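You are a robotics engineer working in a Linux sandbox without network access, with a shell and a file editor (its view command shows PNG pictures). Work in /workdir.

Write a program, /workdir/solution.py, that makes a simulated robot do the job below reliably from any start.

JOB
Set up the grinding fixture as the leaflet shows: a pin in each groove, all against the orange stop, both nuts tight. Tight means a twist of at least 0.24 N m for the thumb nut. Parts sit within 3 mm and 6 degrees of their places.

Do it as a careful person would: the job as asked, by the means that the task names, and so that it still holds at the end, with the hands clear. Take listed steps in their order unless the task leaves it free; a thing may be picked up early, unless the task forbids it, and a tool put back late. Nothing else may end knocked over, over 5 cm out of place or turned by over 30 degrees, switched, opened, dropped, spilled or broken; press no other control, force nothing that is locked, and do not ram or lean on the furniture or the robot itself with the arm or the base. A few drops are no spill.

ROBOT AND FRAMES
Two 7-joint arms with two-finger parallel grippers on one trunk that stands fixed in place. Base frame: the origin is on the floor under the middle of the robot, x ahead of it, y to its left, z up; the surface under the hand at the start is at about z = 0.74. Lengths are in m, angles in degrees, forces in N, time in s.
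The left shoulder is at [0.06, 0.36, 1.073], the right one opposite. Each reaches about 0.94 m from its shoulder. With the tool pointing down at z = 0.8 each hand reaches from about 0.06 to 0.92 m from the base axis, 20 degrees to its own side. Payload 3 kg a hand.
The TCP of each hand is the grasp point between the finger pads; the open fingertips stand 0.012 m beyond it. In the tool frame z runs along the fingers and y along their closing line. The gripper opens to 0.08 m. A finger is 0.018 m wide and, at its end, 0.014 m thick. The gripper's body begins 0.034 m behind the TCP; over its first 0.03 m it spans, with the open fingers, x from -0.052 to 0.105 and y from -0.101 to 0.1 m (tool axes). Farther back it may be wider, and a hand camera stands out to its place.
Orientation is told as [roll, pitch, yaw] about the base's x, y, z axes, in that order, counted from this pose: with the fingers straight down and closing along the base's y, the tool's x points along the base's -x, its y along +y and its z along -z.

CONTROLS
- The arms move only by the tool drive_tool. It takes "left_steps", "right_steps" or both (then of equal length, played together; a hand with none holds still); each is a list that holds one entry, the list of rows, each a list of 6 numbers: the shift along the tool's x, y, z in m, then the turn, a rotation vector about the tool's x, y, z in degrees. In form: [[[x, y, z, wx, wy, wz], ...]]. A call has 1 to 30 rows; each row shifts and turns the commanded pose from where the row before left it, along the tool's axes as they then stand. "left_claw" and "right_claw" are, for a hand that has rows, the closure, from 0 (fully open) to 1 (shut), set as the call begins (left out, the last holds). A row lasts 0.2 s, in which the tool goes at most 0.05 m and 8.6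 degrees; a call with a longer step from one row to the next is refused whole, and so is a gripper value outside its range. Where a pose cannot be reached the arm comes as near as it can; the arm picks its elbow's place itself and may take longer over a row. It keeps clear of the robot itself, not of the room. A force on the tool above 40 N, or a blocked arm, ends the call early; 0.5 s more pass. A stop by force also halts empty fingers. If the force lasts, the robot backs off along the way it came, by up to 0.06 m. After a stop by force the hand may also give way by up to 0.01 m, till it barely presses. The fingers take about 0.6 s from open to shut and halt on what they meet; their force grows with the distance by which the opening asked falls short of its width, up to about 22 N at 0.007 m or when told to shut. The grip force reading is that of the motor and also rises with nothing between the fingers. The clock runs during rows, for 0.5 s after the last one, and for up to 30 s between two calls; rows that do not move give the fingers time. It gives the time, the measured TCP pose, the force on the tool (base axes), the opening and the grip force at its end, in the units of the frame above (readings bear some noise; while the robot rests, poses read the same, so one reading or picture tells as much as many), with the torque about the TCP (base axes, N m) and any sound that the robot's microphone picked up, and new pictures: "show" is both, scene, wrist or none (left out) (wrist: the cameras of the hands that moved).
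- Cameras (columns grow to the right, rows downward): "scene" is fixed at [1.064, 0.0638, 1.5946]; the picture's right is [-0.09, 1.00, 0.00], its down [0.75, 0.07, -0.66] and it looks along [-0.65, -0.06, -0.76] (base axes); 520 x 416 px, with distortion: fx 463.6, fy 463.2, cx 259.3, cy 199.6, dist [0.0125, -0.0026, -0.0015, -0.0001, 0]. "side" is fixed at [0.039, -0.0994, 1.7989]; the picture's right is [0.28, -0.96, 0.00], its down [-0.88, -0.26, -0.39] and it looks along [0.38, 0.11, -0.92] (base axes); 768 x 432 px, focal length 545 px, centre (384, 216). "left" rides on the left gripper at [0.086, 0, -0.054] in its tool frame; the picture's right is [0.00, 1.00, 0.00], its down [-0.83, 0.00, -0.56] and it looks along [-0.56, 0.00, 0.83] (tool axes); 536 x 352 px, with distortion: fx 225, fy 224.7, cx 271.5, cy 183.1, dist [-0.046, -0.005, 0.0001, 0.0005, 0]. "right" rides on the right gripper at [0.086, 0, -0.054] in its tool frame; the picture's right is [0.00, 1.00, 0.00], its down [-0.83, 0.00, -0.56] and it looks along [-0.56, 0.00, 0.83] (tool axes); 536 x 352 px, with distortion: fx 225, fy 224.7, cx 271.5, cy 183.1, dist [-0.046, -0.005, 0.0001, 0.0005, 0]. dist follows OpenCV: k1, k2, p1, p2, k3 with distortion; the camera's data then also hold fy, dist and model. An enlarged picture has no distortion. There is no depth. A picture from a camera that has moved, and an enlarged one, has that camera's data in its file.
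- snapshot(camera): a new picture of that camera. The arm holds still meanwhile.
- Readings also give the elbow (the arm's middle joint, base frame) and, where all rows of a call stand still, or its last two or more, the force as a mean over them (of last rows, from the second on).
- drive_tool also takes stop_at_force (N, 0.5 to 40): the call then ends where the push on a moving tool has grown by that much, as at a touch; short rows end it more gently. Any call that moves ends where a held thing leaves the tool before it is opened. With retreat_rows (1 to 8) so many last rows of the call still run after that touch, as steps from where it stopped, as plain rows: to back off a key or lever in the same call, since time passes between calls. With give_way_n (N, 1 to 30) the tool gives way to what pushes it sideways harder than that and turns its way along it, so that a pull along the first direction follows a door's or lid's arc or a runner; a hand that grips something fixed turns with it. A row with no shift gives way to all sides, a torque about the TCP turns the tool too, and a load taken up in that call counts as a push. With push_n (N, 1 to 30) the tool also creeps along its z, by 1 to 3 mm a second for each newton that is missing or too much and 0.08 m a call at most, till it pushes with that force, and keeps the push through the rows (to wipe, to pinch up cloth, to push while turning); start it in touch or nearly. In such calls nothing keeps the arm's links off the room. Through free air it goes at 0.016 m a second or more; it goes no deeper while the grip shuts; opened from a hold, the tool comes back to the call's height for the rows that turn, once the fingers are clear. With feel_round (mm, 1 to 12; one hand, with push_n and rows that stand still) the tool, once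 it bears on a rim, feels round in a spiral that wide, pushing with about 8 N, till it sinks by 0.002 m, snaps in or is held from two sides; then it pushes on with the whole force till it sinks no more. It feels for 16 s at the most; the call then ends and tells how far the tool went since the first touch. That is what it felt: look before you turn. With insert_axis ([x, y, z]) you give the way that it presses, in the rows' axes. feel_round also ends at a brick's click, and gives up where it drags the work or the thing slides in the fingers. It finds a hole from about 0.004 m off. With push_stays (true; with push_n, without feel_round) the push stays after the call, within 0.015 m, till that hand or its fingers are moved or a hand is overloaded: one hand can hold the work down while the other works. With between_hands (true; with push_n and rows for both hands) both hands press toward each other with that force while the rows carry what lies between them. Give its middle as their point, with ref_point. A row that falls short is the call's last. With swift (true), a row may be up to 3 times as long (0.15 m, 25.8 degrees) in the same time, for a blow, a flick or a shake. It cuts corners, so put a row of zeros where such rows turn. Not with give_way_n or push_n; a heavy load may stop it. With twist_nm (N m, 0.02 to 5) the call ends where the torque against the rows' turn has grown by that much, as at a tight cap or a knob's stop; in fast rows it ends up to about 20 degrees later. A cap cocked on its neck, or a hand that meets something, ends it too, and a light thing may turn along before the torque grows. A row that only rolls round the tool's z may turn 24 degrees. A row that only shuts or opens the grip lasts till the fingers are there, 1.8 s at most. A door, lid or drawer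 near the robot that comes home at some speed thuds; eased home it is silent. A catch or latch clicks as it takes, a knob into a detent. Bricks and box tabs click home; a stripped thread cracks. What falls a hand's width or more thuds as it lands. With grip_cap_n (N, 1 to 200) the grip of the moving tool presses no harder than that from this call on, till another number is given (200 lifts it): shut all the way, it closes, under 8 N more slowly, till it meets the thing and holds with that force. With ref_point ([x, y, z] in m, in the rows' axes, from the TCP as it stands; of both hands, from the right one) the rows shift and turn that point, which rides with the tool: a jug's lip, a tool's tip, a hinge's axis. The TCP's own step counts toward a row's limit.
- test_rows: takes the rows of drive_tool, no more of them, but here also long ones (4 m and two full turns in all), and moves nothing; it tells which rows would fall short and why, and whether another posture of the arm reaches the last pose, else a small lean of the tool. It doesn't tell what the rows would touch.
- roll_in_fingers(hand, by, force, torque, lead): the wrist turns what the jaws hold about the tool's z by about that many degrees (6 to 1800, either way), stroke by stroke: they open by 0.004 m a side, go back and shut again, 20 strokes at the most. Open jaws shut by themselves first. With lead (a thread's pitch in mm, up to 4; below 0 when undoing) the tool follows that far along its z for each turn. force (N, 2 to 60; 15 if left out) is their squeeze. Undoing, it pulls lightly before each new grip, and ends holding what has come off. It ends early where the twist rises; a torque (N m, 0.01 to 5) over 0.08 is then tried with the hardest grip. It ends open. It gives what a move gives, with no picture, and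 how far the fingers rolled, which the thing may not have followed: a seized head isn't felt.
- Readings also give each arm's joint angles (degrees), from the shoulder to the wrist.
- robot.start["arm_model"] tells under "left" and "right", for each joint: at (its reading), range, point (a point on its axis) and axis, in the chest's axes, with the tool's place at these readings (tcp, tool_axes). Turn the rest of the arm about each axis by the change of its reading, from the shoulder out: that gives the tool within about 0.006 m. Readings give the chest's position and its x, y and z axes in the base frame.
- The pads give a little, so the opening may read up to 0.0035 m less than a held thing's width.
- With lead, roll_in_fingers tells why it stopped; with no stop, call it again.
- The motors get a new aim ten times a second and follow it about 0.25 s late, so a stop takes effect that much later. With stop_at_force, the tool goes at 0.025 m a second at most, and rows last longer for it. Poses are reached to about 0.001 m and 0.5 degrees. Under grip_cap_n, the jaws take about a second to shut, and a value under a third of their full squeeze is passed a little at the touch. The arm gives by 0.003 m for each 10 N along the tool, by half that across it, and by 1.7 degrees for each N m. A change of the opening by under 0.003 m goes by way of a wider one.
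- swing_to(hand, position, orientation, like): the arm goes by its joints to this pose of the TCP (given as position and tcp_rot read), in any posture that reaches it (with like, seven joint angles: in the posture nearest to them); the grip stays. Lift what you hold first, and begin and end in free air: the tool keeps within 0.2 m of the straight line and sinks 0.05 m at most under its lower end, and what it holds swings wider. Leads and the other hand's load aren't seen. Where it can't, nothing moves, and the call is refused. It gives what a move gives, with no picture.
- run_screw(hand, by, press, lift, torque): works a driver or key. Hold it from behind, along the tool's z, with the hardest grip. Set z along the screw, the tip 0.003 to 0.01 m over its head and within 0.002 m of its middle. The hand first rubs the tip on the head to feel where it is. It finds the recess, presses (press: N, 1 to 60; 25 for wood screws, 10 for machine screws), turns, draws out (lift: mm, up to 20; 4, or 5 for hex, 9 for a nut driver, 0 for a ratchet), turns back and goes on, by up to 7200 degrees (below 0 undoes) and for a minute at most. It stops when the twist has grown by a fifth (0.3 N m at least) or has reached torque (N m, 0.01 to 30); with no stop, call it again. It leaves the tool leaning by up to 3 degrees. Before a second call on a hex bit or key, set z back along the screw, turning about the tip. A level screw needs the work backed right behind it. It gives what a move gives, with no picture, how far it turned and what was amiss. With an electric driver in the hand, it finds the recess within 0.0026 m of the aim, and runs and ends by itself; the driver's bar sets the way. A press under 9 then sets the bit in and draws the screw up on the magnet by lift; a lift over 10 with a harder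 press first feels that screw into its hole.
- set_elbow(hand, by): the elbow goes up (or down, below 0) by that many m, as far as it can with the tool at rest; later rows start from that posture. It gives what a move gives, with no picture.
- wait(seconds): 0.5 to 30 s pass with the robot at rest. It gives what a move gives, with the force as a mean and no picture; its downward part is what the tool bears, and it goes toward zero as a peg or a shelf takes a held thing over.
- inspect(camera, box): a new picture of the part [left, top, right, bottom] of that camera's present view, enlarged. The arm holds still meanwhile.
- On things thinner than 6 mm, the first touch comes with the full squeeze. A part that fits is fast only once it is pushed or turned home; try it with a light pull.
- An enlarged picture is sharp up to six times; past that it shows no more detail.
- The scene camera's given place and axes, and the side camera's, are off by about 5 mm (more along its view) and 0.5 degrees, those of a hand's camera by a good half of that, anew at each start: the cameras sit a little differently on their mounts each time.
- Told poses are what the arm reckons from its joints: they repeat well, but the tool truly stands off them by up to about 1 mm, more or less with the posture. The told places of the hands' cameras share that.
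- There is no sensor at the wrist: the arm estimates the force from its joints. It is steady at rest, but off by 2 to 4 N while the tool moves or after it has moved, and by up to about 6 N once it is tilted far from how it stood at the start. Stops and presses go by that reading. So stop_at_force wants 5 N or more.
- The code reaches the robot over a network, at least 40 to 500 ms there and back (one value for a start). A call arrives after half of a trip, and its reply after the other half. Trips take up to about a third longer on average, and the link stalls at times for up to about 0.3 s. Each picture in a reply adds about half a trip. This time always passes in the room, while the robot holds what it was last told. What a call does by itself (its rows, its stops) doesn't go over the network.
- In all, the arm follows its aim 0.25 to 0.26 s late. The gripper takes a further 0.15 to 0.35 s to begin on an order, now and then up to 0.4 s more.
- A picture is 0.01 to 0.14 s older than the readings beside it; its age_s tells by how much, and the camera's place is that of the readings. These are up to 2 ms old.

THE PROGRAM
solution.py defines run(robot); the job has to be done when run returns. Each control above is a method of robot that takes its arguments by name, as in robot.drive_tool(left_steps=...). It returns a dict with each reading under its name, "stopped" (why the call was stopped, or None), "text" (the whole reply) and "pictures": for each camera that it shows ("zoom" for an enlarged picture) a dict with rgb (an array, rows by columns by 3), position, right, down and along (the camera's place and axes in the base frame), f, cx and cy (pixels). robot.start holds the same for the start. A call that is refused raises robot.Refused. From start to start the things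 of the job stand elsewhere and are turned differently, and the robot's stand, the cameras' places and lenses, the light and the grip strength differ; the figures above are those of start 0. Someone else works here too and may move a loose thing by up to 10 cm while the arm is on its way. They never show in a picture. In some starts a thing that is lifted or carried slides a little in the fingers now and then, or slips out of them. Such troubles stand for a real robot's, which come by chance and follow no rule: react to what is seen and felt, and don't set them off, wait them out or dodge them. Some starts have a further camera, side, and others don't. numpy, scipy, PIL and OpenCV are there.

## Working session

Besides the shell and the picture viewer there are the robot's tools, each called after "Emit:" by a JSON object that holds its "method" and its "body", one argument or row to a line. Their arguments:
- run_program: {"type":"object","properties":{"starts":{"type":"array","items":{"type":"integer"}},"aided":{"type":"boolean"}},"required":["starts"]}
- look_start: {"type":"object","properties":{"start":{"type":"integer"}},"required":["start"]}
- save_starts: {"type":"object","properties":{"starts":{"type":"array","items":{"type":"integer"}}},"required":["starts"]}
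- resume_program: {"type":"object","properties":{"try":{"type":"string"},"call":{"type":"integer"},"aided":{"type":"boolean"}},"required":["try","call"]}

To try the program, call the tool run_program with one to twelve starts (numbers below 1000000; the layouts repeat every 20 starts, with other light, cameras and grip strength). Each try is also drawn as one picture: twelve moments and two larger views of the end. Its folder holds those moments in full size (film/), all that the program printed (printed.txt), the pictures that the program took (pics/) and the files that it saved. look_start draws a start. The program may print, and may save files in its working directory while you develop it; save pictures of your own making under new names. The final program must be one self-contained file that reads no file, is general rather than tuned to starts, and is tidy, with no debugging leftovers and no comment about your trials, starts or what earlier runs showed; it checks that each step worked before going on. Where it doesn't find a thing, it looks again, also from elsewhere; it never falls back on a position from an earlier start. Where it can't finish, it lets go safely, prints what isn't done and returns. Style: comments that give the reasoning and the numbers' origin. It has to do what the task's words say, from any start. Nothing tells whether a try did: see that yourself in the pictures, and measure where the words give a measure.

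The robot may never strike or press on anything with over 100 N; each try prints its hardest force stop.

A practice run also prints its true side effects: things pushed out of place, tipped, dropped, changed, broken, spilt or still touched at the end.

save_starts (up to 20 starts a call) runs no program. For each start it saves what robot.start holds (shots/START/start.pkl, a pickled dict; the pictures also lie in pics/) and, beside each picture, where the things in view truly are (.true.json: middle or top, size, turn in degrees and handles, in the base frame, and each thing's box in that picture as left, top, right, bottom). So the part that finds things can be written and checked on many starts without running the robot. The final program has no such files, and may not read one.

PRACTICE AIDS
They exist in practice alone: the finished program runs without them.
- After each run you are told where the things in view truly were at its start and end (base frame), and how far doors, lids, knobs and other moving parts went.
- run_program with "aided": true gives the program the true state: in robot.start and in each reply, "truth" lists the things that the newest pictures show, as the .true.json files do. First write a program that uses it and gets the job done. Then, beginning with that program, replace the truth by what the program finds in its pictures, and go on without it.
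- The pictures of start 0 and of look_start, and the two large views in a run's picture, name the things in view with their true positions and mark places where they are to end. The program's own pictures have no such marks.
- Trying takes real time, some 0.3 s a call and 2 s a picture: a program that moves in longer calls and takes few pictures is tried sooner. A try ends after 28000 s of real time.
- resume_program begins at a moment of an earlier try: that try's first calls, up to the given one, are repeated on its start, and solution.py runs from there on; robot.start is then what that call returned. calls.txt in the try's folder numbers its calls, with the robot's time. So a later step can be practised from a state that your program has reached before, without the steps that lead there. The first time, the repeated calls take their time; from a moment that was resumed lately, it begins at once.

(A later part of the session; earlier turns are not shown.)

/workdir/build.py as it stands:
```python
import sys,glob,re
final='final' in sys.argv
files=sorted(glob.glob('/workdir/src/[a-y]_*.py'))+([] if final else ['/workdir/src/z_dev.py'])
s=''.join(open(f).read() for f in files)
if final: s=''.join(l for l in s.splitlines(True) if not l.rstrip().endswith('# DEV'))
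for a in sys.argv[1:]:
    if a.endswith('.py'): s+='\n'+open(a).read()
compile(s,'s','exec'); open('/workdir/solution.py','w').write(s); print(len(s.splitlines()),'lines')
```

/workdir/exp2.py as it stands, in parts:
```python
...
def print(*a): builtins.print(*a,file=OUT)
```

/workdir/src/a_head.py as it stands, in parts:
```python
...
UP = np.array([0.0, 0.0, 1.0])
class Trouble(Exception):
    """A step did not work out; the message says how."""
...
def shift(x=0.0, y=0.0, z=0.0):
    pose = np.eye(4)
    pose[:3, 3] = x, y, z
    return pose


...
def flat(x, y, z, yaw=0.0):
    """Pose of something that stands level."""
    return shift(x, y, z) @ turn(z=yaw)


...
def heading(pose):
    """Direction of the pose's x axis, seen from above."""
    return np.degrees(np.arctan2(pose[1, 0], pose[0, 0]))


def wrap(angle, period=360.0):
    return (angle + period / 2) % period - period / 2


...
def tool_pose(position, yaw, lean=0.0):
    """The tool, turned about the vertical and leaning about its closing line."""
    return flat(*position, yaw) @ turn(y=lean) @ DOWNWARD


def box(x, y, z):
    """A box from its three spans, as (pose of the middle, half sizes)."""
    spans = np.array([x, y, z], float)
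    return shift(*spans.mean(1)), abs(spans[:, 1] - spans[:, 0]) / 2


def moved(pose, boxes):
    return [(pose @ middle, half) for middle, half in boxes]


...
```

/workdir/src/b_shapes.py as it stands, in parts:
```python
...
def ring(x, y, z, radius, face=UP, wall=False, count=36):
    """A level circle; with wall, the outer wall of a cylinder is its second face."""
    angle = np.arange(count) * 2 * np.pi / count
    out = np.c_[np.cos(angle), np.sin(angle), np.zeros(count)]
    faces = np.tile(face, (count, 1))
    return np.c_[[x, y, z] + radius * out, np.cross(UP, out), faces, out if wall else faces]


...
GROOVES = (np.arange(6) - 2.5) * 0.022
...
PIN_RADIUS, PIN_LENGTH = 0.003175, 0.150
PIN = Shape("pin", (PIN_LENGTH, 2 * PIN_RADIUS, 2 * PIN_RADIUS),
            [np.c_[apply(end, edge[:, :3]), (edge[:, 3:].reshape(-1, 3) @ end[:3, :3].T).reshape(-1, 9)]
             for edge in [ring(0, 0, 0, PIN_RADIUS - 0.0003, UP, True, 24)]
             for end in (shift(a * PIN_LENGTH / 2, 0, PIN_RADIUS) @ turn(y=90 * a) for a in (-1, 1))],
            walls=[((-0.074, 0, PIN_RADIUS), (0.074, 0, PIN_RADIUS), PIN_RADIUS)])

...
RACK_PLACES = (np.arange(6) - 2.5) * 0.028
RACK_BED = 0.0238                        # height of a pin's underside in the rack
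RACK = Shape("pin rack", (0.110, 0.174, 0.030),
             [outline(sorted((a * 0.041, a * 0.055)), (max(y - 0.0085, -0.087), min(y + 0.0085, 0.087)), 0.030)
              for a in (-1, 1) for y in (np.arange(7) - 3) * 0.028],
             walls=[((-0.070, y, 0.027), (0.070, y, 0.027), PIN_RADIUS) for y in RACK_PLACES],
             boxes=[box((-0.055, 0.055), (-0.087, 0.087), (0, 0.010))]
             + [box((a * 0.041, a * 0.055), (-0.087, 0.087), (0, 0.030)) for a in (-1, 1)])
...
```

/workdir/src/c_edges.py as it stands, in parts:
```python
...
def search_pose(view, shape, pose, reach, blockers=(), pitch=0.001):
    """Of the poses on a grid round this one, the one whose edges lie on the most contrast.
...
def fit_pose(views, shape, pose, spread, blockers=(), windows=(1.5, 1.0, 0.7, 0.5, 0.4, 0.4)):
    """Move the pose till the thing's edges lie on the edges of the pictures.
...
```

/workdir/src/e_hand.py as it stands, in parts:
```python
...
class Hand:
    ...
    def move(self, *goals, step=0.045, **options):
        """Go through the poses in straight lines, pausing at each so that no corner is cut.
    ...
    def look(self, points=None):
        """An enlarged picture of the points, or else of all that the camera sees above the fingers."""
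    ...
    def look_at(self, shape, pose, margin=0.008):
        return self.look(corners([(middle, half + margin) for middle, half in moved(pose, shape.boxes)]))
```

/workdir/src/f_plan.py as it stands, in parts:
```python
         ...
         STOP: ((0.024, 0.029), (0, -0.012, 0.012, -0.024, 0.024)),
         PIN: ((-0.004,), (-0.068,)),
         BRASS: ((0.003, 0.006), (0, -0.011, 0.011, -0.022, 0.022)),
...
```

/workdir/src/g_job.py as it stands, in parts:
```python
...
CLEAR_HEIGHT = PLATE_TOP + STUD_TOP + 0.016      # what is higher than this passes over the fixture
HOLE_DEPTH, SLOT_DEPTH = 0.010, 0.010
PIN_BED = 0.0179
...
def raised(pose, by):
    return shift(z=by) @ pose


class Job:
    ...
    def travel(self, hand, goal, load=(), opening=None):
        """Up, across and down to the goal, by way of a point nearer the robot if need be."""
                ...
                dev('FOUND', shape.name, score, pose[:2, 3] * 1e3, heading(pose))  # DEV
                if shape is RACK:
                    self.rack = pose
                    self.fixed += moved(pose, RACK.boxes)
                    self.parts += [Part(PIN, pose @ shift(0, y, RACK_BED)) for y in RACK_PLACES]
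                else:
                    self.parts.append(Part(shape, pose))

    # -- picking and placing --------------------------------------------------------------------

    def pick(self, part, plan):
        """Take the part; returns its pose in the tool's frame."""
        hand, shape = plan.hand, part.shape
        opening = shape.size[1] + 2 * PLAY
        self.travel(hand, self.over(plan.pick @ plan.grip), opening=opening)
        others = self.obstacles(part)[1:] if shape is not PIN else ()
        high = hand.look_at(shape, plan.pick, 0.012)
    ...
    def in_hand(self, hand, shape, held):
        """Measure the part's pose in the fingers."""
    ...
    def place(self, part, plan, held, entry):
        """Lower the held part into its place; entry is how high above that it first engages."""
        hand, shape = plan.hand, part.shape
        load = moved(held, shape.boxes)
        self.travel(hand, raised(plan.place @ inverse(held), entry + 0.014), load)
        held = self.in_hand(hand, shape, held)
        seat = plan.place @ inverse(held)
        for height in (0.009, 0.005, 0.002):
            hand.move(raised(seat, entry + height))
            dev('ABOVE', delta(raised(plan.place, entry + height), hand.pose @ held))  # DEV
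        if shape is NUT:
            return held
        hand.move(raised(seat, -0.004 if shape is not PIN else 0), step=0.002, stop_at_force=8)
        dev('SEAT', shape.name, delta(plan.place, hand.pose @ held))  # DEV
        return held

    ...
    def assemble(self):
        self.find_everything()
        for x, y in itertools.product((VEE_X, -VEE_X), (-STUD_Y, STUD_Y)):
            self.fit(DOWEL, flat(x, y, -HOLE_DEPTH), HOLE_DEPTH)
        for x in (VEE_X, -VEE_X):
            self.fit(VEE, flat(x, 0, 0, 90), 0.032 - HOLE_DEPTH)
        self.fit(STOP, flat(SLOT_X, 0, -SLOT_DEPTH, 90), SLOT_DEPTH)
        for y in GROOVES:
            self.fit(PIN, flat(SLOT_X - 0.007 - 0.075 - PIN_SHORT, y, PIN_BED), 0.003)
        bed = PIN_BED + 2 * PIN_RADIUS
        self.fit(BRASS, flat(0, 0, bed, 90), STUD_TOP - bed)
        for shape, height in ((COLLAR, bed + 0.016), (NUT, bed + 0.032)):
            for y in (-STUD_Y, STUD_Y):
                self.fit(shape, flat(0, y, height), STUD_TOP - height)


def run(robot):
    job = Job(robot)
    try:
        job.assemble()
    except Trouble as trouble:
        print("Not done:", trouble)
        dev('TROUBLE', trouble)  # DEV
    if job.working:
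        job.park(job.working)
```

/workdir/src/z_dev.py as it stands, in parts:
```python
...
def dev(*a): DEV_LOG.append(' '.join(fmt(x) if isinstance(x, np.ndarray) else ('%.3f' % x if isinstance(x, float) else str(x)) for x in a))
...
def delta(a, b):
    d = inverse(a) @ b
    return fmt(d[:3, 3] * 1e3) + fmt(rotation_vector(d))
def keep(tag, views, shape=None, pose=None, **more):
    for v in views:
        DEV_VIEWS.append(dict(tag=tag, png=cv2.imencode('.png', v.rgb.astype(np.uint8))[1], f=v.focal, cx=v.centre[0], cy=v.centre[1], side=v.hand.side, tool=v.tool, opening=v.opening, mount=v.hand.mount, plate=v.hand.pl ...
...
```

View /workdir/view/a.png

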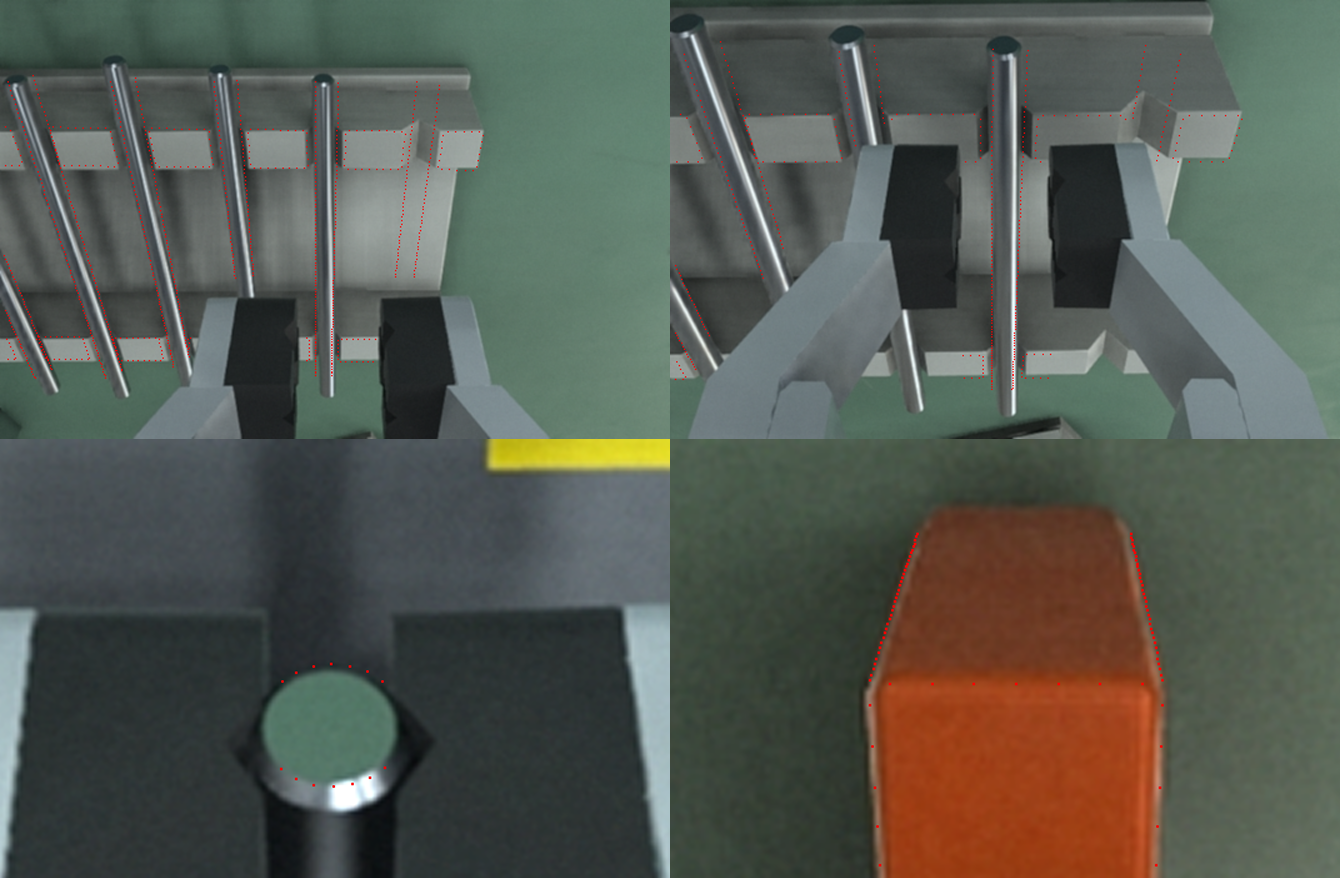

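```bash
cd /workdir; python3 - <<'E'
s=open('src/b_shapes.py').read()
s=s.replace("for edge in [ring(0, 0, 0, PIN_RADIUS - 0.0003, UP, True, 24)]","for edge in [ring(0, 0, 0, 0.00255, count=40)]")
s=s.replace("walls=[((-0.074, 0, PIN_RADIUS), (0.074, 0, PIN_RADIUS), PIN_RADIUS)])","walls=[((-0.074, 0, PIN_RADIUS), (0.074, 0, PIN_RADIUS), PIN_RADIUS)])")
s=s.replace("""             walls=[((-0.070, y, 0.027), (0.070, y, 0.027), PIN_RADIUS) for y in RACK_PLACES],
             boxes=[box((-0.055, 0.055), (-0.087, 0.087), (0, 0.010))]""","""             boxes=[box((-0.062, 0.062), (-0.087, 0.087), (0, 0.008))]""")
open('src/b_shapes.py','w').write(s)
s=open('src/f_plan.py').read()
s=s.replace("PIN: ((-0.004,), (-0.068,))","PIN: ((-0.005,), (-0.069, -0.071, -0.073))")
open('src/f_plan.py','w').write(s)
s=open('src/g_job.py').read()
s=s.replace("HOLE_DEPTH, SLOT_DEPTH = 0.010, 0.010","HOLE_DEPTH, SLOT_DEPTH = 0.012, 0.012")
s=s.replace("""        for y in GROOVES:
""","""        self.measure_rack()
        for y in GROOVES:
""")
s=s.replace("""    # -- picking and placing""","""    def measure_rack(self):
        hand = self.left if self.rack[1, 3] > 0 else self.right
        yaw = wrap(heading(self.rack), 180)
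        self.travel(hand, flat(*self.rack[:3, 3], yaw) @ tool_pose((-0.03, 0, 0.15), 0))
        view = hand.look_at(RACK, self.rack, 0.025)
        rack = search_pose(view, RACK, self.rack, (0.008, 0.008, 0, 0, 0, 4))
        rack, share = fit_pose([view], RACK, rack, (0.003, 0.003, 0.0005, 0, 0, 2))
        keep('rack', [view], RACK, rack, share=share)  # DEV
        dev('RACK', share, delta(self.rack, rack))  # DEV
        self.fixed[-len(RACK.boxes):] = moved(rack, RACK.boxes)
        self.rack = rack
        for part, y in zip([part for part in self.parts if part.shape is PIN], RACK_PLACES):
            pose = search_pose(view, PIN, rack @ shift(0, y, RACK_BED), (0.006, 0, 0, 0, 0, 0), pitch=0.0005)
            part.pose, share = fit_pose([view], PIN, pose, (0.001, 0.0003, 0, 0, 0, 0))
            dev('PIN', share, delta(rack @ shift(0, y, RACK_BED), part.pose))  # DEV

    # -- picking and placing""")
s=s.replace("""        held = self.in_hand(hand, shape, held)
""","""        held = self.in_hand(hand, shape, held)
        if hand.opening < shape.size[1] - 0.004:
            raise Trouble("lost")
""")
s=s.replace("""        for height in (0.009, 0.005, 0.002):
            hand.move(raised(seat, entry + height))
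""","""        for height in (0.007, 0.002):
            hand.move(raised(seat, entry + height))
""")
s=s.replace("""        print("Not done:", trouble)
""","""        print("Not done:", trouble)
        keep('trouble', job.working.look())  # DEV
""")
open('src/g_job.py','w').write(s)
E
python3 build.py
```

```text
1095 lines
```

Emit:
{"method": "run_program", "body": {
  "starts": [1,2,3,4,5,8]
}}

```text
start 1: the program ran to its end; ended at 705 s after 334 calls; force stops 0; side effects: none; picture: runs/010_start1/film.png
truly, at the start (base frame, m): steel dowel middle [0.469, 0.42, 0.756], turned 174.0 degrees; steel dowel middle [0.437, 0.087, 0.756], turned -4.0 degrees; steel dowel middle [0.513, 0.041, 0.756], turned -177.0 degrees; steel dowel middle [0.81, 0.273, 0.756], turned 135.0 degrees; grooved vee bar middle [0.636, -0.214, 0.751], turned -80.0 degrees; grooved vee bar middle [0.789, -0.102, 0.751], turned -89.0 degrees; orange end stop middle [0.524, -0.127, 0.761], turned -17.0 degrees; pin blank middle [0.615, 0.333, 0.767], turned -91.0 degrees; pin blank middle [0.62, 0.305, 0.767], turned -91.0 degrees; pin blank middle [0.617, 0.277, 0.767], turned -91.0 degrees; pin blank middle [0.613, 0.249, 0.767], turned -91.0 degrees; pin blank middle [0.619, 0.221, 0.767], turned -91.0 degrees; pin blank middle [0.615, 0.193, 0.767], turned -91.0 degrees; brass clamp bar middle [0.768, -0.269, 0.748], turned 17.0 degrees; spacer collar middle [0.485, 0.102, 0.748], turned -86.0 degrees; spacer collar middle [0.721, -0.157, 0.748], turned 102.0 degrees
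truly, at the end (base frame, m): steel dowel middle [0.668, 0.101, 0.76], turned -126.0 degrees; steel dowel middle [0.668, -0.051, 0.76], turned -140.0 degrees; steel dowel middle [0.592, -0.051, 0.76], turned -146.0 degrees; steel dowel middle [0.592, 0.101, 0.76], turned 149.0 degrees; grooved vee bar middle [0.668, 0.025, 0.767], turned -90.0 degrees; grooved vee bar middle [0.592, 0.025, 0.767], turned -90.0 degrees; orange end stop middle [0.713, 0.025, 0.765], turned -90.0 degrees; pin blank middle [0.631, -0.03, 0.777], turned -90.0 degrees; pin blank middle [0.631, 0.058, 0.777], turned 90.0 degrees; pin blank middle [0.631, 0.08, 0.777], turned -90.0 degrees; pin blank middle [0.631, 0.014, 0.777], turned -90.0 degrees; pin blank middle [0.631, 0.036, 0.777], turned 90.0 degrees; pin blank middle [0.631, -0.008, 0.777], turned 90.0 degrees; brass clamp bar middle [0.63, 0.025, 0.79], turned 90.0 degrees; spacer collar middle [0.63, 0.1, 0.81], turned -117.0 degrees; spacer collar middle [0.63, -0.052, 0.803], turned 118.0 degrees
Not done: the fingers missed the thumb nut

start 2: the program ran to its end; ended at 485 s after 271 calls; force stops 0; side effects: none; picture: runs/010_start2/film.png
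truly, at the start (base frame, m): steel dowel middle [0.794, 0.345, 0.756], turned 91.0 degrees; steel dowel middle [0.721, 0.446, 0.756], turned 159.0 degrees; steel dowel middle [0.683, 0.36, 0.756], turned -40.0 degrees; steel dowel middle [0.54, -0.024, 0.756], turned 148.0 degrees; grooved vee bar middle [0.718, -0.275, 0.751], turned -87.0 degrees; grooved vee bar middle [0.813, -0.222, 0.751], turned -72.0 degrees; orange end stop middle [0.669, -0.343, 0.761], turned -83.0 degrees; pin blank middle [0.686, 0.313, 0.767], turned -95.0 degrees; pin blank middle [0.69, 0.284, 0.767], turned -95.0 degrees; pin blank middle [0.684, 0.256, 0.767], turned -95.0 degrees; pin blank middle [0.679, 0.229, 0.767], turned -95.0 degrees; pin blank middle [0.682, 0.2, 0.767], turned -95.0 degrees; pin blank middle [0.677, 0.173, 0.767], turned -95.0 degrees; brass clamp bar middle [0.52, -0.297, 0.748], turned -64.0 degrees; spacer collar middle [0.545, 0.151, 0.748], turned 164.0 degrees; spacer collar middle [0.682, -0.133, 0.748], turned -32.0 degrees
truly, at the end (base frame, m): steel dowel middle [0.642, 0.101, 0.76], turned 49.0 degrees; steel dowel middle [0.718, 0.101, 0.76], turned -79.0 degrees; steel dowel middle [0.642, -0.051, 0.76], turned -125.0 degrees; steel dowel middle [0.718, -0.051, 0.76], turned 12.0 degrees; grooved vee bar middle [0.719, 0.024, 0.767], turned -90.0 degrees; grooved vee bar middle [0.643, 0.025, 0.767], turned -90.0 degrees; orange end stop middle [0.764, 0.024, 0.771], turned -90.0 degrees; pin blank middle [0.682, -0.03, 0.777], turned -91.0 degrees; pin blank middle [0.681, 0.058, 0.777], turned 89.0 degrees; pin blank middle [0.682, 0.08, 0.777], turned -91.0 degrees; pin blank middle [0.681, -0.008, 0.777], turned -91.0 degrees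; pin blank middle [0.681, 0.036, 0.777], turned 89.0 degrees; pin blank middle [0.681, 0.014, 0.777], turned -91.0 degrees; brass clamp bar middle [0.542, -0.286, 0.751], turned -65.0 degrees; spacer collar middle [0.545, 0.151, 0.748], turned 164.0 degrees; spacer collar middle [0.682, -0.133, 0.748], turned -32.0 degrees
Not done: the right hand did not get there (stopped in row 7 (right hand): the held thing left the tool; the commanded pose is now the measured one)

start 3: the program ran to its end; ended at 1003 s after 341 calls; force stops 0; side effects: none; picture: runs/010_start3/film.png
truly, at the start (base frame, m): steel dowel middle [0.422, 0.105, 0.756], turned 43.0 degrees; steel dowel middle [0.588, 0.416, 0.756], turned -177.0 degrees; steel dowel middle [0.47, 0.111, 0.756], turned 71.0 degrees; steel dowel middle [0.467, 0.04, 0.756], turned -108.0 degrees; grooved vee bar middle [0.452, -0.342, 0.751], turned 76.0 degrees; grooved vee bar middle [0.791, -0.322, 0.751], turned 4.0 degrees; orange end stop middle [0.645, -0.255, 0.761], turned 91.0 degrees; pin blank middle [0.591, 0.29, 0.767], turned -97.0 degrees; pin blank middle [0.593, 0.261, 0.767], turned -97.0 degrees; pin blank middle [0.587, 0.234, 0.767], turned -97.0 degrees; pin blank middle [0.58, 0.206, 0.767], turned -97.0 degrees; pin blank middle [0.583, 0.178, 0.767], turned -97.0 degrees; pin blank middle [0.576, 0.151, 0.767], turned -97.0 degrees; brass clamp bar middle [0.569, -0.335, 0.748], turned -108.0 degrees; spacer collar middle [0.685, -0.176, 0.748], turned -101.0 degrees; spacer collar middle [0.385, -0.2, 0.748], turned 10.0 degrees
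truly, at the end (base frame, m): steel dowel middle [0.618, -0.101, 0.76], turned -14.0 degrees; steel dowel middle [0.542, 0.051, 0.76], turned 96.0 degrees; steel dowel middle [0.618, 0.051, 0.76], turned -62.0 degrees; steel dowel middle [0.541, -0.101, 0.76], turned -101.0 degrees; grooved vee bar middle [0.618, -0.025, 0.767], turned 90.0 degrees; grooved vee bar middle [0.542, -0.025, 0.767], turned 90.0 degrees; orange end stop middle [0.663, -0.027, 0.771], turned 90.0 degrees; pin blank middle [0.58, -0.08, 0.777], turned -90.0 degrees; pin blank middle [0.58, -0.058, 0.777], turned 90.0 degrees; pin blank middle [0.581, 0.008, 0.777], turned 90.0 degrees; pin blank middle [0.581, -0.014, 0.777], turned -90.0 degrees; pin blank middle [0.581, 0.03, 0.777], turned 90.0 degrees; pin blank middle [0.581, -0.036, 0.777], turned 90.0 degrees; brass clamp bar middle [0.58, -0.025, 0.789], turned -90.0 degrees; spacer collar middle [0.58, 0.051, 0.807], turned -106.0 degrees; spacer collar middle [0.579, -0.102, 0.803], turned 4.0 degrees
Traceback (most recent call last):
  File "solution.py", line 1091, in run
    try: real_run(Counting(robot))
         ~~~~~~~~^^^^^^^^^^^^^^^^^
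  File "solution.py", line 1060, in run
    job.park(job.working)
    ~~~~~~~~^^^^^^^^^^^^^
  File "solution.py", line 828, in park
    self.travel(hand, hand.rest)
    ~~~~~~~~~~~^^^^^^^^^^^^^^^^^
  File "solution.py", line 824, in travel
    raise Trouble("the %s hand did not get there (%s)" % (hand.side, stopped or "out of reach"))
<run_path>.Trouble: the left hand did not get there (out of reach)

start 4: the program ran to its end; ended at 903 s after 341 calls; force stops 0; side effects: none; picture: runs/010_start4/film.png
truly, at the start (base frame, m): steel dowel middle [0.675, 0.419, 0.756], turned 134.0 degrees; steel dowel middle [0.513, 0.156, 0.756], turned -126.0 degrees; steel dowel middle [0.609, -0.111, 0.756], turned 148.0 degrees; steel dowel middle [0.724, 0.183, 0.756], turned -43.0 degrees; grooved vee bar middle [0.651, -0.236, 0.751], turned -84.0 degrees; grooved vee bar middle [0.713, -0.227, 0.751], turned 91.0 degrees; orange end stop middle [0.479, -0.207, 0.761], turned -23.0 degrees; pin blank middle [0.63, 0.355, 0.767], turned -104.0 degrees; pin blank middle [0.629, 0.326, 0.767], turned -104.0 degrees; pin blank middle [0.619, 0.3, 0.767], turned -104.0 degrees; pin blank middle [0.61, 0.273, 0.767], turned -104.0 degrees; pin blank middle [0.608, 0.245, 0.767], turned -104.0 degrees; pin blank middle [0.599, 0.218, 0.767], turned -104.0 degrees; brass clamp bar middle [0.598, -0.235, 0.748], turned -89.0 degrees; spacer collar middle [0.784, 0.085, 0.748], turned -134.0 degrees; spacer collar middle [0.751, -0.123, 0.748], turned -2.0 degrees
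truly, at the end (base frame, m): steel dowel middle [0.668, 0.101, 0.76], turned 119.0 degrees; steel dowel middle [0.668, -0.051, 0.76], turned 99.0 degrees; steel dowel middle [0.592, -0.051, 0.76], turned 103.0 degrees; steel dowel middle [0.592, 0.101, 0.76], turned -76.0 degrees; grooved vee bar middle [0.592, 0.024, 0.767], turned -90.0 degrees; grooved vee bar middle [0.668, 0.025, 0.767], turned 90.0 degrees; orange end stop middle [0.713, 0.024, 0.765], turned -90.0 degrees; pin blank middle [0.631, -0.03, 0.777], turned -90.0 degrees; pin blank middle [0.631, -0.008, 0.777], turned 90.0 degrees; pin blank middle [0.631, 0.08, 0.777], turned -90.0 degrees; pin blank middle [0.631, 0.058, 0.777], turned -90.0 degrees; pin blank middle [0.631, 0.014, 0.777], turned 90.0 degrees; pin blank middle [0.631, 0.036, 0.777], turned -90.0 degrees; brass clamp bar middle [0.63, 0.025, 0.788], turned -91.0 degrees; spacer collar middle [0.63, 0.101, 0.804], turned 111.0 degrees; spacer collar middle [0.63, -0.051, 0.803], turned -48.0 degrees

start 5: the program ran to its end; ended at 99 s after 52 calls; force stops 0; side effects: none; picture: runs/010_start5/film.png
truly, at the start (base frame, m): steel dowel middle [0.422, 0.047, 0.756], turned 45.0 degrees; steel dowel middle [0.508, -0.01, 0.756], turned -172.0 degrees; steel dowel middle [0.599, 0.118, 0.756], turned -2.0 degrees; steel dowel middle [0.531, -0.165, 0.756], turned -139.0 degrees; grooved vee bar middle [0.639, -0.262, 0.751], turned -75.0 degrees; grooved vee bar middle [0.729, -0.38, 0.751], turned -85.0 degrees; orange end stop middle [0.53, -0.29, 0.761], turned -94.0 degrees; pin blank middle [0.686, 0.318, 0.767], turned -114.0 degrees; pin blank middle [0.68, 0.29, 0.767], turned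 -114.0 degrees; pin blank middle [0.666, 0.266, 0.767], turned -114.0 degrees; pin blank middle [0.652, 0.242, 0.767], turned -114.0 degrees; pin blank middle [0.646, 0.213, 0.767], turned -114.0 degrees; pin blank middle [0.632, 0.189, 0.767], turned -114.0 degrees; brass clamp bar middle [0.489, -0.319, 0.748], turned -88.0 degrees; spacer collar middle [0.701, -0.166, 0.748], turned 76.0 degrees; spacer collar middle [0.463, -0.168, 0.748], turned -10.0 degrees
truly, at the end (base frame, m): steel dowel middle [0.422, 0.047, 0.756], turned 45.0 degrees; steel dowel middle [0.592, -0.058, 0.772], turned 133.0 degrees; steel dowel middle [0.599, 0.118, 0.756], turned -2.0 degrees; steel dowel middle [0.531, -0.165, 0.756], turned -139.0 degrees; grooved vee bar middle [0.639, -0.262, 0.751], turned -75.0 degrees; grooved vee bar middle [0.729, -0.38, 0.751], turned -85.0 degrees; orange end stop middle [0.53, -0.29, 0.761], turned -94.0 degrees; pin blank middle [0.686, 0.318, 0.767], turned -114.0 degrees; pin blank middle [0.68, 0.29, 0.767], turned -114.0 degrees; pin blank middle [0.666, 0.266, 0.767], turned -114.0 degrees; pin blank middle [0.652, 0.242, 0.767], turned -114.0 degrees; pin blank middle [0.646, 0.213, 0.767], turned -114.0 degrees; pin blank middle [0.632, 0.189, 0.767], turned -114.0 degrees; brass clamp bar middle [0.489, -0.319, 0.748], turned -88.0 degrees; spacer collar middle [0.701, -0.166, 0.748], turned 76.0 degrees; spacer collar middle [0.463, -0.168, 0.748], turned -10.0 degrees
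Not done: the right hand did not get there (stopped in row 18 (right hand): the held thing left the tool; the commanded pose is now the measured one)

start 8: the program ran to its end; ended at 752 s after 331 calls; force stops 0; side effects: none; picture: runs/010_start8/film.png
truly, at the start (base frame, m): steel dowel middle [0.788, 0.181, 0.756], turned -143.0 degrees; steel dowel middle [0.545, 0.121, 0.756], turned -32.0 degrees; steel dowel middle [0.462, 0.007, 0.756], turned 84.0 degrees; steel dowel middle [0.766, -0.113, 0.756], turned -169.0 degrees; grooved vee bar middle [0.663, -0.326, 0.751], turned 93.0 degrees; grooved vee bar middle [0.835, -0.405, 0.751], turned -105.0 degrees; orange end stop middle [0.444, -0.332, 0.761], turned 111.0 degrees; pin blank middle [0.64, 0.211, 0.767], turned -84.0 degrees; pin blank middle [0.649, 0.184, 0.767], turned -84.0 degrees; pin blank middle [0.65, 0.156, 0.767], turned -84.0 degrees; pin blank middle [0.65, 0.127, 0.767], turned -84.0 degrees; pin blank middle [0.659, 0.1, 0.767], turned -84.0 degrees; pin blank middle [0.659, 0.072, 0.767], turned -84.0 degrees; brass clamp bar middle [0.614, -0.317, 0.748], turned -92.0 degrees; spacer collar middle [0.552, -0.388, 0.748], turned -167.0 degrees; spacer collar middle [0.505, -0.266, 0.748], turned -41.0 degrees
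truly, at the end (base frame, m): steel dowel middle [0.591, -0.151, 0.76], turned -160.0 degrees; steel dowel middle [0.668, 0.001, 0.76], turned 178.0 degrees; steel dowel middle [0.667, -0.151, 0.76], turned 38.0 degrees; steel dowel middle [0.592, 0.001, 0.76], turned -147.0 degrees; grooved vee bar middle [0.668, -0.075, 0.767], turned 90.0 degrees; grooved vee bar middle [0.592, -0.075, 0.767], turned -90.0 degrees; orange end stop middle [0.712, -0.076, 0.765], turned 90.0 degrees; pin blank middle [0.63, -0.13, 0.777], turned -90.0 degrees; pin blank middle [0.63, -0.042, 0.777], turned 90.0 degrees; pin blank middle [0.631, -0.02, 0.777], turned 90.0 degrees; pin blank middle [0.63, -0.086, 0.777], turned -90.0 degrees; pin blank middle [0.63, -0.064, 0.777], turned 90.0 degrees; pin blank middle [0.63, -0.108, 0.777], turned 90.0 degrees; brass clamp bar middle [0.629, -0.075, 0.791], turned -91.0 degrees; spacer collar middle [0.63, 0.0, 0.812], turned -122.0 degrees; spacer collar middle [0.629, -0.152, 0.803], turned -13.0 degrees
Not done: no arm can bring the thumb nut to its place
```

```bash
cd /workdir; for s in 2 3; do grep -A18 'PLAN stop' runs/010_start$s/dev.txt | grep -A9 HELD | cut -c1-170; done; for s in 1 8; do grep -A18 'PLAN brass' runs/010_start$s/dev.txt | grep -A7 HELD | cut -c1-170; done; grep -A40 'PLAN thumb' runs/010_start4/dev.txt | head -42 | cut -c1-420 | grep -v '^   #.*{}  $'
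```

```text
HELD stop 0.747 [-0.82  0.14  0.08][-0.06 -0.17 -0.07]
   #137 t254 r [763.1  26.5 799.5] [-0.2, -9.7, 90.4] F [-0.2, -0.6, -0.4] w 0.014 {}  
ABOVE [ 0.07 -0.29 -0.54][-0.26  0.08  0.2 ]
   #138 t255 r [763.2  26.4 795.4] [0.4, -10.1, 89.7] F [-0.6, -1.1, -1.3] w 0.014 {}  
ABOVE [0.23 0.01 0.35][ 0.33 -0.32 -0.39]
   #139 t257 r [763.3  26.8 791.6] [0.2, -9.8, 90.0] F [-0.9, -0.4, 0.3] w 0.014 {'stop_at_force': 8} stopped in row 6 (right hand): the force on the tool changed by as m
SEAT stop [ 0.43 -0.22 10.56][ 0.14 -0.02 -0.13]
   #140 t259 r [763.4  26.8 791.7] [0.2, -9.8, 89.9] F [-0.7, -1.5, 2.0] w 0.021 {'right_claw': 0.7375}  
   #141 t260 r [763.3  26.3 855.2] [0.2, -9.8, 89.9] F [-0.9, -0.1, 1.1] w 0.021 {}  
CHECK stop 0.861 [-0.78 -0.47  2.11][-0.21  2.84 -0.11]
HELD stop 0.843 [-0.29  0.01  0.53][-0.03 -0.16 -0.2 ]
   #138 t253 r [663.1 -24.  798.2] [-0.2, 0.1, 90.2] F [1.1, 1.0, -1.5] w 0.014 {}  
ABOVE [ 0.21 -0.3  -0.45][-0.13 -0.    0.17]
   #139 t254 r [663.  -24.3 793.9] [0.3, 0.2, 89.7] F [1.4, 0.3, 0.3] w 0.014 {}  
ABOVE [-0.15  0.11  0.25][ 0.36  0.1  -0.33]
   #140 t256 r [662.5 -23.6 790. ] [0.2, 0.4, 89.8] F [0.8, -0.1, -1.0] w 0.014 {'stop_at_force': 8} stopped in row 6 (right hand): the force on the tool changed by as mu
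SEAT stop [ 0.43  0.53 10.36][ 0.26  0.3  -0.23]
   #141 t258 r [662.6 -23.9 790.2] [-0.3, 0.2, 89.7] F [1.1, -0.5, 1.1] w 0.021 {'right_claw': 0.7375}  
   #142 t259 r [662.9 -24.2 853.6] [-0.2, 0.3, 89.7] F [1.8, -1.6, 0.8] w 0.021 {}  
CHECK stop 0.782 [-1.1  -0.2   1.03][-0.65  1.79 -0.19]
HELD brass bar 0.766 [-0.23  0.17  0.39][-0.05 -0.12 -0.18]
   #275 t440 r [631.3  24.7 851.5] [0.1, 0.3, 89.6] F [2.1, -0.8, -4.4] w 0.022 {}  
ABOVE [-0.19  0.03  0.08][ 0.19  0.19 -0.32]
   #276 t441 r [631.5  24.5 846.7] [-0.3, -0.1, 90.2] F [1.2, -1.0, -5.1] w 0.022 {}  
ABOVE [-0.26 -0.3   0.28][-0.21 -0.21  0.28]
   #277 t448 r [631.7  24.8 798.7] [0.0, 0.0, 90.0] F [0.7, -0.7, -2.3] w 0.022 {'stop_at_force': 8} stopped in row 29 (right hand): the force on the tool changed by as m
SEAT brass bar [ 0.01 -0.4   0.03][ 0.09 -0.11  0.08]
   #278 t449 r [631.8  24.8 798.9] [0.0, 0.0, 90.0] F [0.1, 0.0, 0.5] w 0.029 {'right_claw': 0.6375}  
HELD brass bar 0.752 [-0.01 -0.14  0.16][ 0.09  0.28 -0.11]
   #278 t462 r [630.1 -75.2 851.7] [-0.1, -0.4, 90.5] F [0.0, 0.5, -5.4] w 0.022 {}  
ABOVE [-0.01 -0.23 -0.1 ][ 0.04 -0.18  0.29]
   #279 t463 r [630.1 -75.2 847.5] [-0.1, -0.4, 90.4] F [-0.3, 0.2, -4.7] w 0.022 {}  
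ABOVE [-0.01 -0.23  0.7 ][ 0.04 -0.18  0.19]
   #280 t470 r [630.1 -74.6 798.7] [-0.1, -0.2, 90.0] F [2.0, -1.7, 0.7] w 0.022 {'stop_at_force': 8}  
SEAT brass bar [ 0.52 -0.23 -0.35][ 0.04  0.02 -0.21]
   #281 t472 r [630.1 -74.6 798.9] [-0.1, -0.2, 90.0] F [2.3, 0.0, -1.8] w 0.029 {'right_claw': 0.6375}  
PLAN thumb nut right 0.004 [ 0.  0. 18.] lean -0.000 yaws 75.000 74.874
   #307 t484 r [ 459.1 -130.7  853.8] [-0.2, 0.0, 75.0] F [-1.5, 0.0, -0.5] w 0.041 {'right_claw': 0.48750000000000004}  
HIGH thumb nut 0.750 [-0.38 -1.7   0.17][-0. -0.  0.]
LOW thumb nut 0.741 [-0.25 -0.05  0.36][-0. -0.  0.] z 740.528
   #311 t488 r [ 461.4 -132.   758. ] [0.2, 0.0, 75.0] F [0.0, -1.3, 1.3] w 0.041 {'stop_at_force': 10}  
GRASP [-0.16 -0.35  0.53][-0.2  0.   0. ]
   #312 t489 r [ 461.4 -132.   758. ] [0.2, 0.0, 75.0] F [-0.1, -1.1, 1.1] w 0.034 {'right_claw': 1.0}  
HELD thumb nut 0.667 [ 0.15 -0.08  0.16][0.03 0.16 0.  ]
ABOVE [ 0.51  0.27 -0.48][-0.23 -0.13 -0.27]
ABOVE [-0.46  0.16  0.52][ 0.27 -0.12  0.23]
   #317 t498 r [629.8 -50.7 839.4] [0.4, -0.3, 75.0] F [-2.6, -0.4, 3.9] w 0.034 {'stop_at_force': 6} stopped in row 10 (right hand): the force on the tool changed by as much as was asked;  
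NUT on [ 0.11 -0.43  9.47][ 0.17 -0.13  0.13]
      TEXT fingers rolled: 1070.0
ROLL time_s: 564.2
left_position: [0.3499, 0.499, 1.0522]
left_tcp_rot: [0.3, 0.2, 0.3]
left_contact_force: [0.1, -2.4, -0.7]
left_mean force: [0.1, -2.39, -0.91]
left_moment: [0.06, 0.12, 0.05]
left_grip_width: 0.029
left_finger_force: 0.2
left_joint angles: [-62.6, -49.0, 34.6, 157.4, 27.1, 68.4, -48.7]
left_elbow: [0.0121, 0.166, 1.3319]
right_position: [0.6295, -0.0511, 0.8348]
right_tcp_rot: [0.0, 0.5, -96.2]
right_contact_force: [0.9, -0.6, 4.4]
right_mean force: [0.66, -0.6, 4.21]
right_moment: [-0.07, 0.22, -0.03]
right_grip_width: 0.0518
right_finger_force: 0.1
right_joint angles: [45.4, 3 [-0.28 -0.06  4.87][   0.94    0.24 -171.07]
      TEXT fingers rolled: 900.0
ROLL time_s: 629.7
left_position: [0.3499, 0.499, 1.0522]
left_tcp_rot: [0.3, 0.2, 0.3]
left_contact_force: [-1.6, -2.5, -1.0]
--
```

```bash
cd /workdir; for s in 4 3 1 8; do echo == $s; awk '/PLAN thumb/{p=1} p' runs/010_start$s/dev.txt | grep -E '^(PLAN|NUT|CHECK|TROUBLE|HIGH|LOW|right_joint|left_joint.*\]\[|      TEXT|right_mom|left_mom)' | grep -v 'left_moment' | sed 's/right_joint angles: .\{0,12\} \[/Z [/' | cut -c1-200; done; tail -8 runs/010_start4/calls.txt | cut -c1-300;  grep -B2 'TROUBLE' runs/010_start1/dev.txt | cut -c1-200
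```

```text
== 4
PLAN thumb nut right 0.004 [ 0.  0. 18.] lean -0.000 yaws 75.000 74.874
HIGH thumb nut 0.750 [-0.38 -1.7   0.17][-0. -0.  0.]
LOW thumb nut 0.741 [-0.25 -0.05  0.36][-0. -0.  0.] z 740.528
NUT on [ 0.11 -0.43  9.47][ 0.17 -0.13  0.13]
      TEXT fingers rolled: 1070.0
right_moment: [-0.07, 0.22, -0.03]
Z [-0.28 -0.06  4.87][   0.94    0.24 -171.07]
      TEXT fingers rolled: 900.0
right_moment: [-0.15, -0.01, -0.25]
Z [-0.54 -0.75  0.27][  -0.06   -0.43 -171.07]
      TEXT fingers rolled: 333.0
right_moment: [0.01, -0.01, -0.21]
Z [-0.81 -0.34 -0.53][  -0.67   -0.01 -149.27]
CHECK thumb nut 0.787 [ 0.35  0.46 -0.08][-0.14  0.17 -0.  ]
PLAN thumb nut right 0.020 [ 0.  0. 18.] lean -0.000 yaws 90.000 89.874
HIGH thumb nut 0.657 [-0.18 -0.95  0.18][ 0. -0.  0.]
LOW thumb nut 0.741 [-0.46  0.01  0.65][ 0. -0.  0.] z 740.830
NUT on [-0.16  0.12  9.63][0.17 0.04 0.13]
      TEXT fingers rolled: 1070.0
right_moment: [0.16, 0.04, -0.04]
Z [-0.59  0.23  5.92][   2.27   -0.68 -170.76]
      TEXT fingers rolled: 387.0
right_moment: [0.18, 0.11, 0.06]
Z [0.21 0.15 4.34][ -0.3   -0.44 -18.08]
      TEXT fingers rolled: 390.0
right_moment: [0.24, 0.07, 0.07]
Z [ 0.49 -0.62  2.64][ -0.06  -1.1  -47.36]
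CHECK thumb nut 0.815 [-0.51  0.15  1.14][-0.28 -0.36  0.  ]
== 3
PLAN thumb nut left 0.017 [ 0.  0. 18.] lean -0.000 yaws -90.000 -90.227
HIGH thumb nut 0.843 [-0.11  0.39  0.11][-0. -0. -0.]
LOW thumb nut 0.755 [ 0.04 -0.06 -0.13][-0. -0. -0.] z 739.982
NUT on [-0.25  0.27  9.71][ 0.05 -0.11  0.23]
      TEXT fingers rolled: 1070.0
right_moment: [-0.11, 0.18, 0.1]
Z [0.21 0.23 6.6 ][  -1.49    0.3  -170.27]
      TEXT fingers rolled: 900.0
right_moment: [-0.06, 0.22, 0.08]
Z [0.73 0.37 4.61][  -0.83    1.41 -170.76]
      TEXT fingers rolled: 757.0
right_moment: [-0.03, 0.13, 0.07]
Z [ 0.5  -0.25  7.32][  0.51   0.59 -29.58]
CHECK thumb nut 0.796 [-0.29  0.09 -0.15][-0.02 -0.01 -0.  ]
PLAN thumb nut left 0.115 [ 0.  0. 18.] lean -0.000 yaws -135.000 -75.227
HIGH thumb nut 0.880 [-0.68 -0.04  0.16][-0. -0.  0.]
LOW thumb nut 0.773 [-0.07 -0.01  0.01][-0. -0.  0.] z 740.166
NUT on [-0.5  -0.23  9.71][-0.06 -0.03  0.13]
      TEXT fingers rolled: 842.0
right_moment: [0.02, 0.0, 0.05]
Z [-0.3  -1.21  6.92][  -1.53   -0.02 -102.36]
      TEXT fingers rolled: 980.0
right_moment: [-0.12, 0.04, 0.04]
Z [-0.86 -0.32  9.11][  1.08  -0.19 177.62]
      TEXT fingers rolled: 720.0
right_moment: [-0.14, 0.1, 0.11]
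Z [ 0.55  0.17 16.11][  0.75  -0.8  177.63]
CHECK thumb nut 0.481 [-0.28 -0.23  2.42][ 0.06  0.47 -0.  ]
      TEXT left hand out of reach, approached as far as the arm can: row 4 (row 4: joint 2, 7 at its end (1 is at the shoulder); short by 0.039 m and 8.0 degrees)
      TEXT left hand out of reach, approached as far as the arm can: row 1 (row 1: joint 2, 7 at its end (1 is at the shoulder); short by 0.038 m and 8.0 degrees)
== 1
PLAN thumb nut right 0.018 [ 0.  0. 18.] lean -0.000 yaws 75.000 74.737
HIGH thumb nut 0.722 [-0.16  0.57  0.11][-0. -0.  0.]
LOW thumb nut 0.699 [-0.01  0.06 -0.05][ 0. -0.  0.] z 740.067
NUT on [ 0.08 -0.19  9.21][0.07 0.17 0.06]
      TEXT fingers rolled: 1070.0
right_moment: [0.2, -0.01, 0.14]
Z [-0.12 -0.08  5.41][  -0.21    0.87 -170.53]
      TEXT fingers rolled: 900.0
right_moment: [0.22, 0.01, 0.0]
Z [ 0.6  -0.04  1.62][   0.88    0.35 -171.13]
      TEXT fingers rolled: 364.0
right_moment: [0.18, 0.09, 0.05]
Z [-0.13  0.39  0.22][ 0.23 -0.53 -6.24]
CHECK thumb nut 0.648 [-0.12  0.26 -0.69][-0.1   0.14  0.  ]
PLAN thumb nut right 0.070 [ 0.  0. 18.] lean -0.000 yaws 60.000 89.737
HIGH thumb nut 0.741 [1.17 1.1  0.12][-0. -0. -0.]
LOW thumb nut 0.389 [-0.25 -0.01  0.39][-0. -0. -0.] z 740.513
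TROUBLE the fingers missed the thumb nut
== 8
PLAN thumb nut right 0.092 [ 0.  0. 18.] lean -0.000 yaws 45.000 60.092
HIGH thumb nut 0.815 [ 0.31 -0.33  0.13][-0. -0.  0.]
LOW thumb nut 0.778 [-0.25  0.03  0.38][-0. -0. -0.] z 740.510
NUT on [-0.55  0.13  9.34][ 0.07  0.12 -0.09]
      TEXT fingers rolled: 1070.0
right_moment: [0.09, 0.19, 0.14]
Z [0.78 0.02 4.24][   0.26   -0.02 -170.79]
      TEXT fingers rolled: 900.0
right_moment: [-0.03, 0.19, 0.09]
Z [0.95 0.31 1.83][  -0.71    0.96 -171.59]
      TEXT fingers rolled: 621.0
right_moment: [0.01, 0.17, 0.04]
Z [-0.64  1.38  2.74][  0.22   0.64 -96.89]
CHECK thumb nut 0.630 [-0.85  0.31 -1.44][ 0.29 -0.15 -0.  ]
TROUBLE no arm can bring the thumb nut to its place
334 688.4 s drive_tool
335 755.7 s roll_in_fingers
336 829.7 s roll_in_fingers
337 895.3 s roll_in_fingers
338 897.2 s drive_tool
339 898.3 s drive_tool
340 898.4 s inspect
341 902.6 s drive_tool
GRASP [-0.6  -0.33  0.21][-0.   0.1 -0. ]
   #331 t701 r [477.6 -43.8 758.4] [0.0, 0.1, 60.0] F [-1.3, -0.7, 2.0] w 0.000 {'right_claw': 1.0}  
TROUBLE the fingers missed the thumb nut
```

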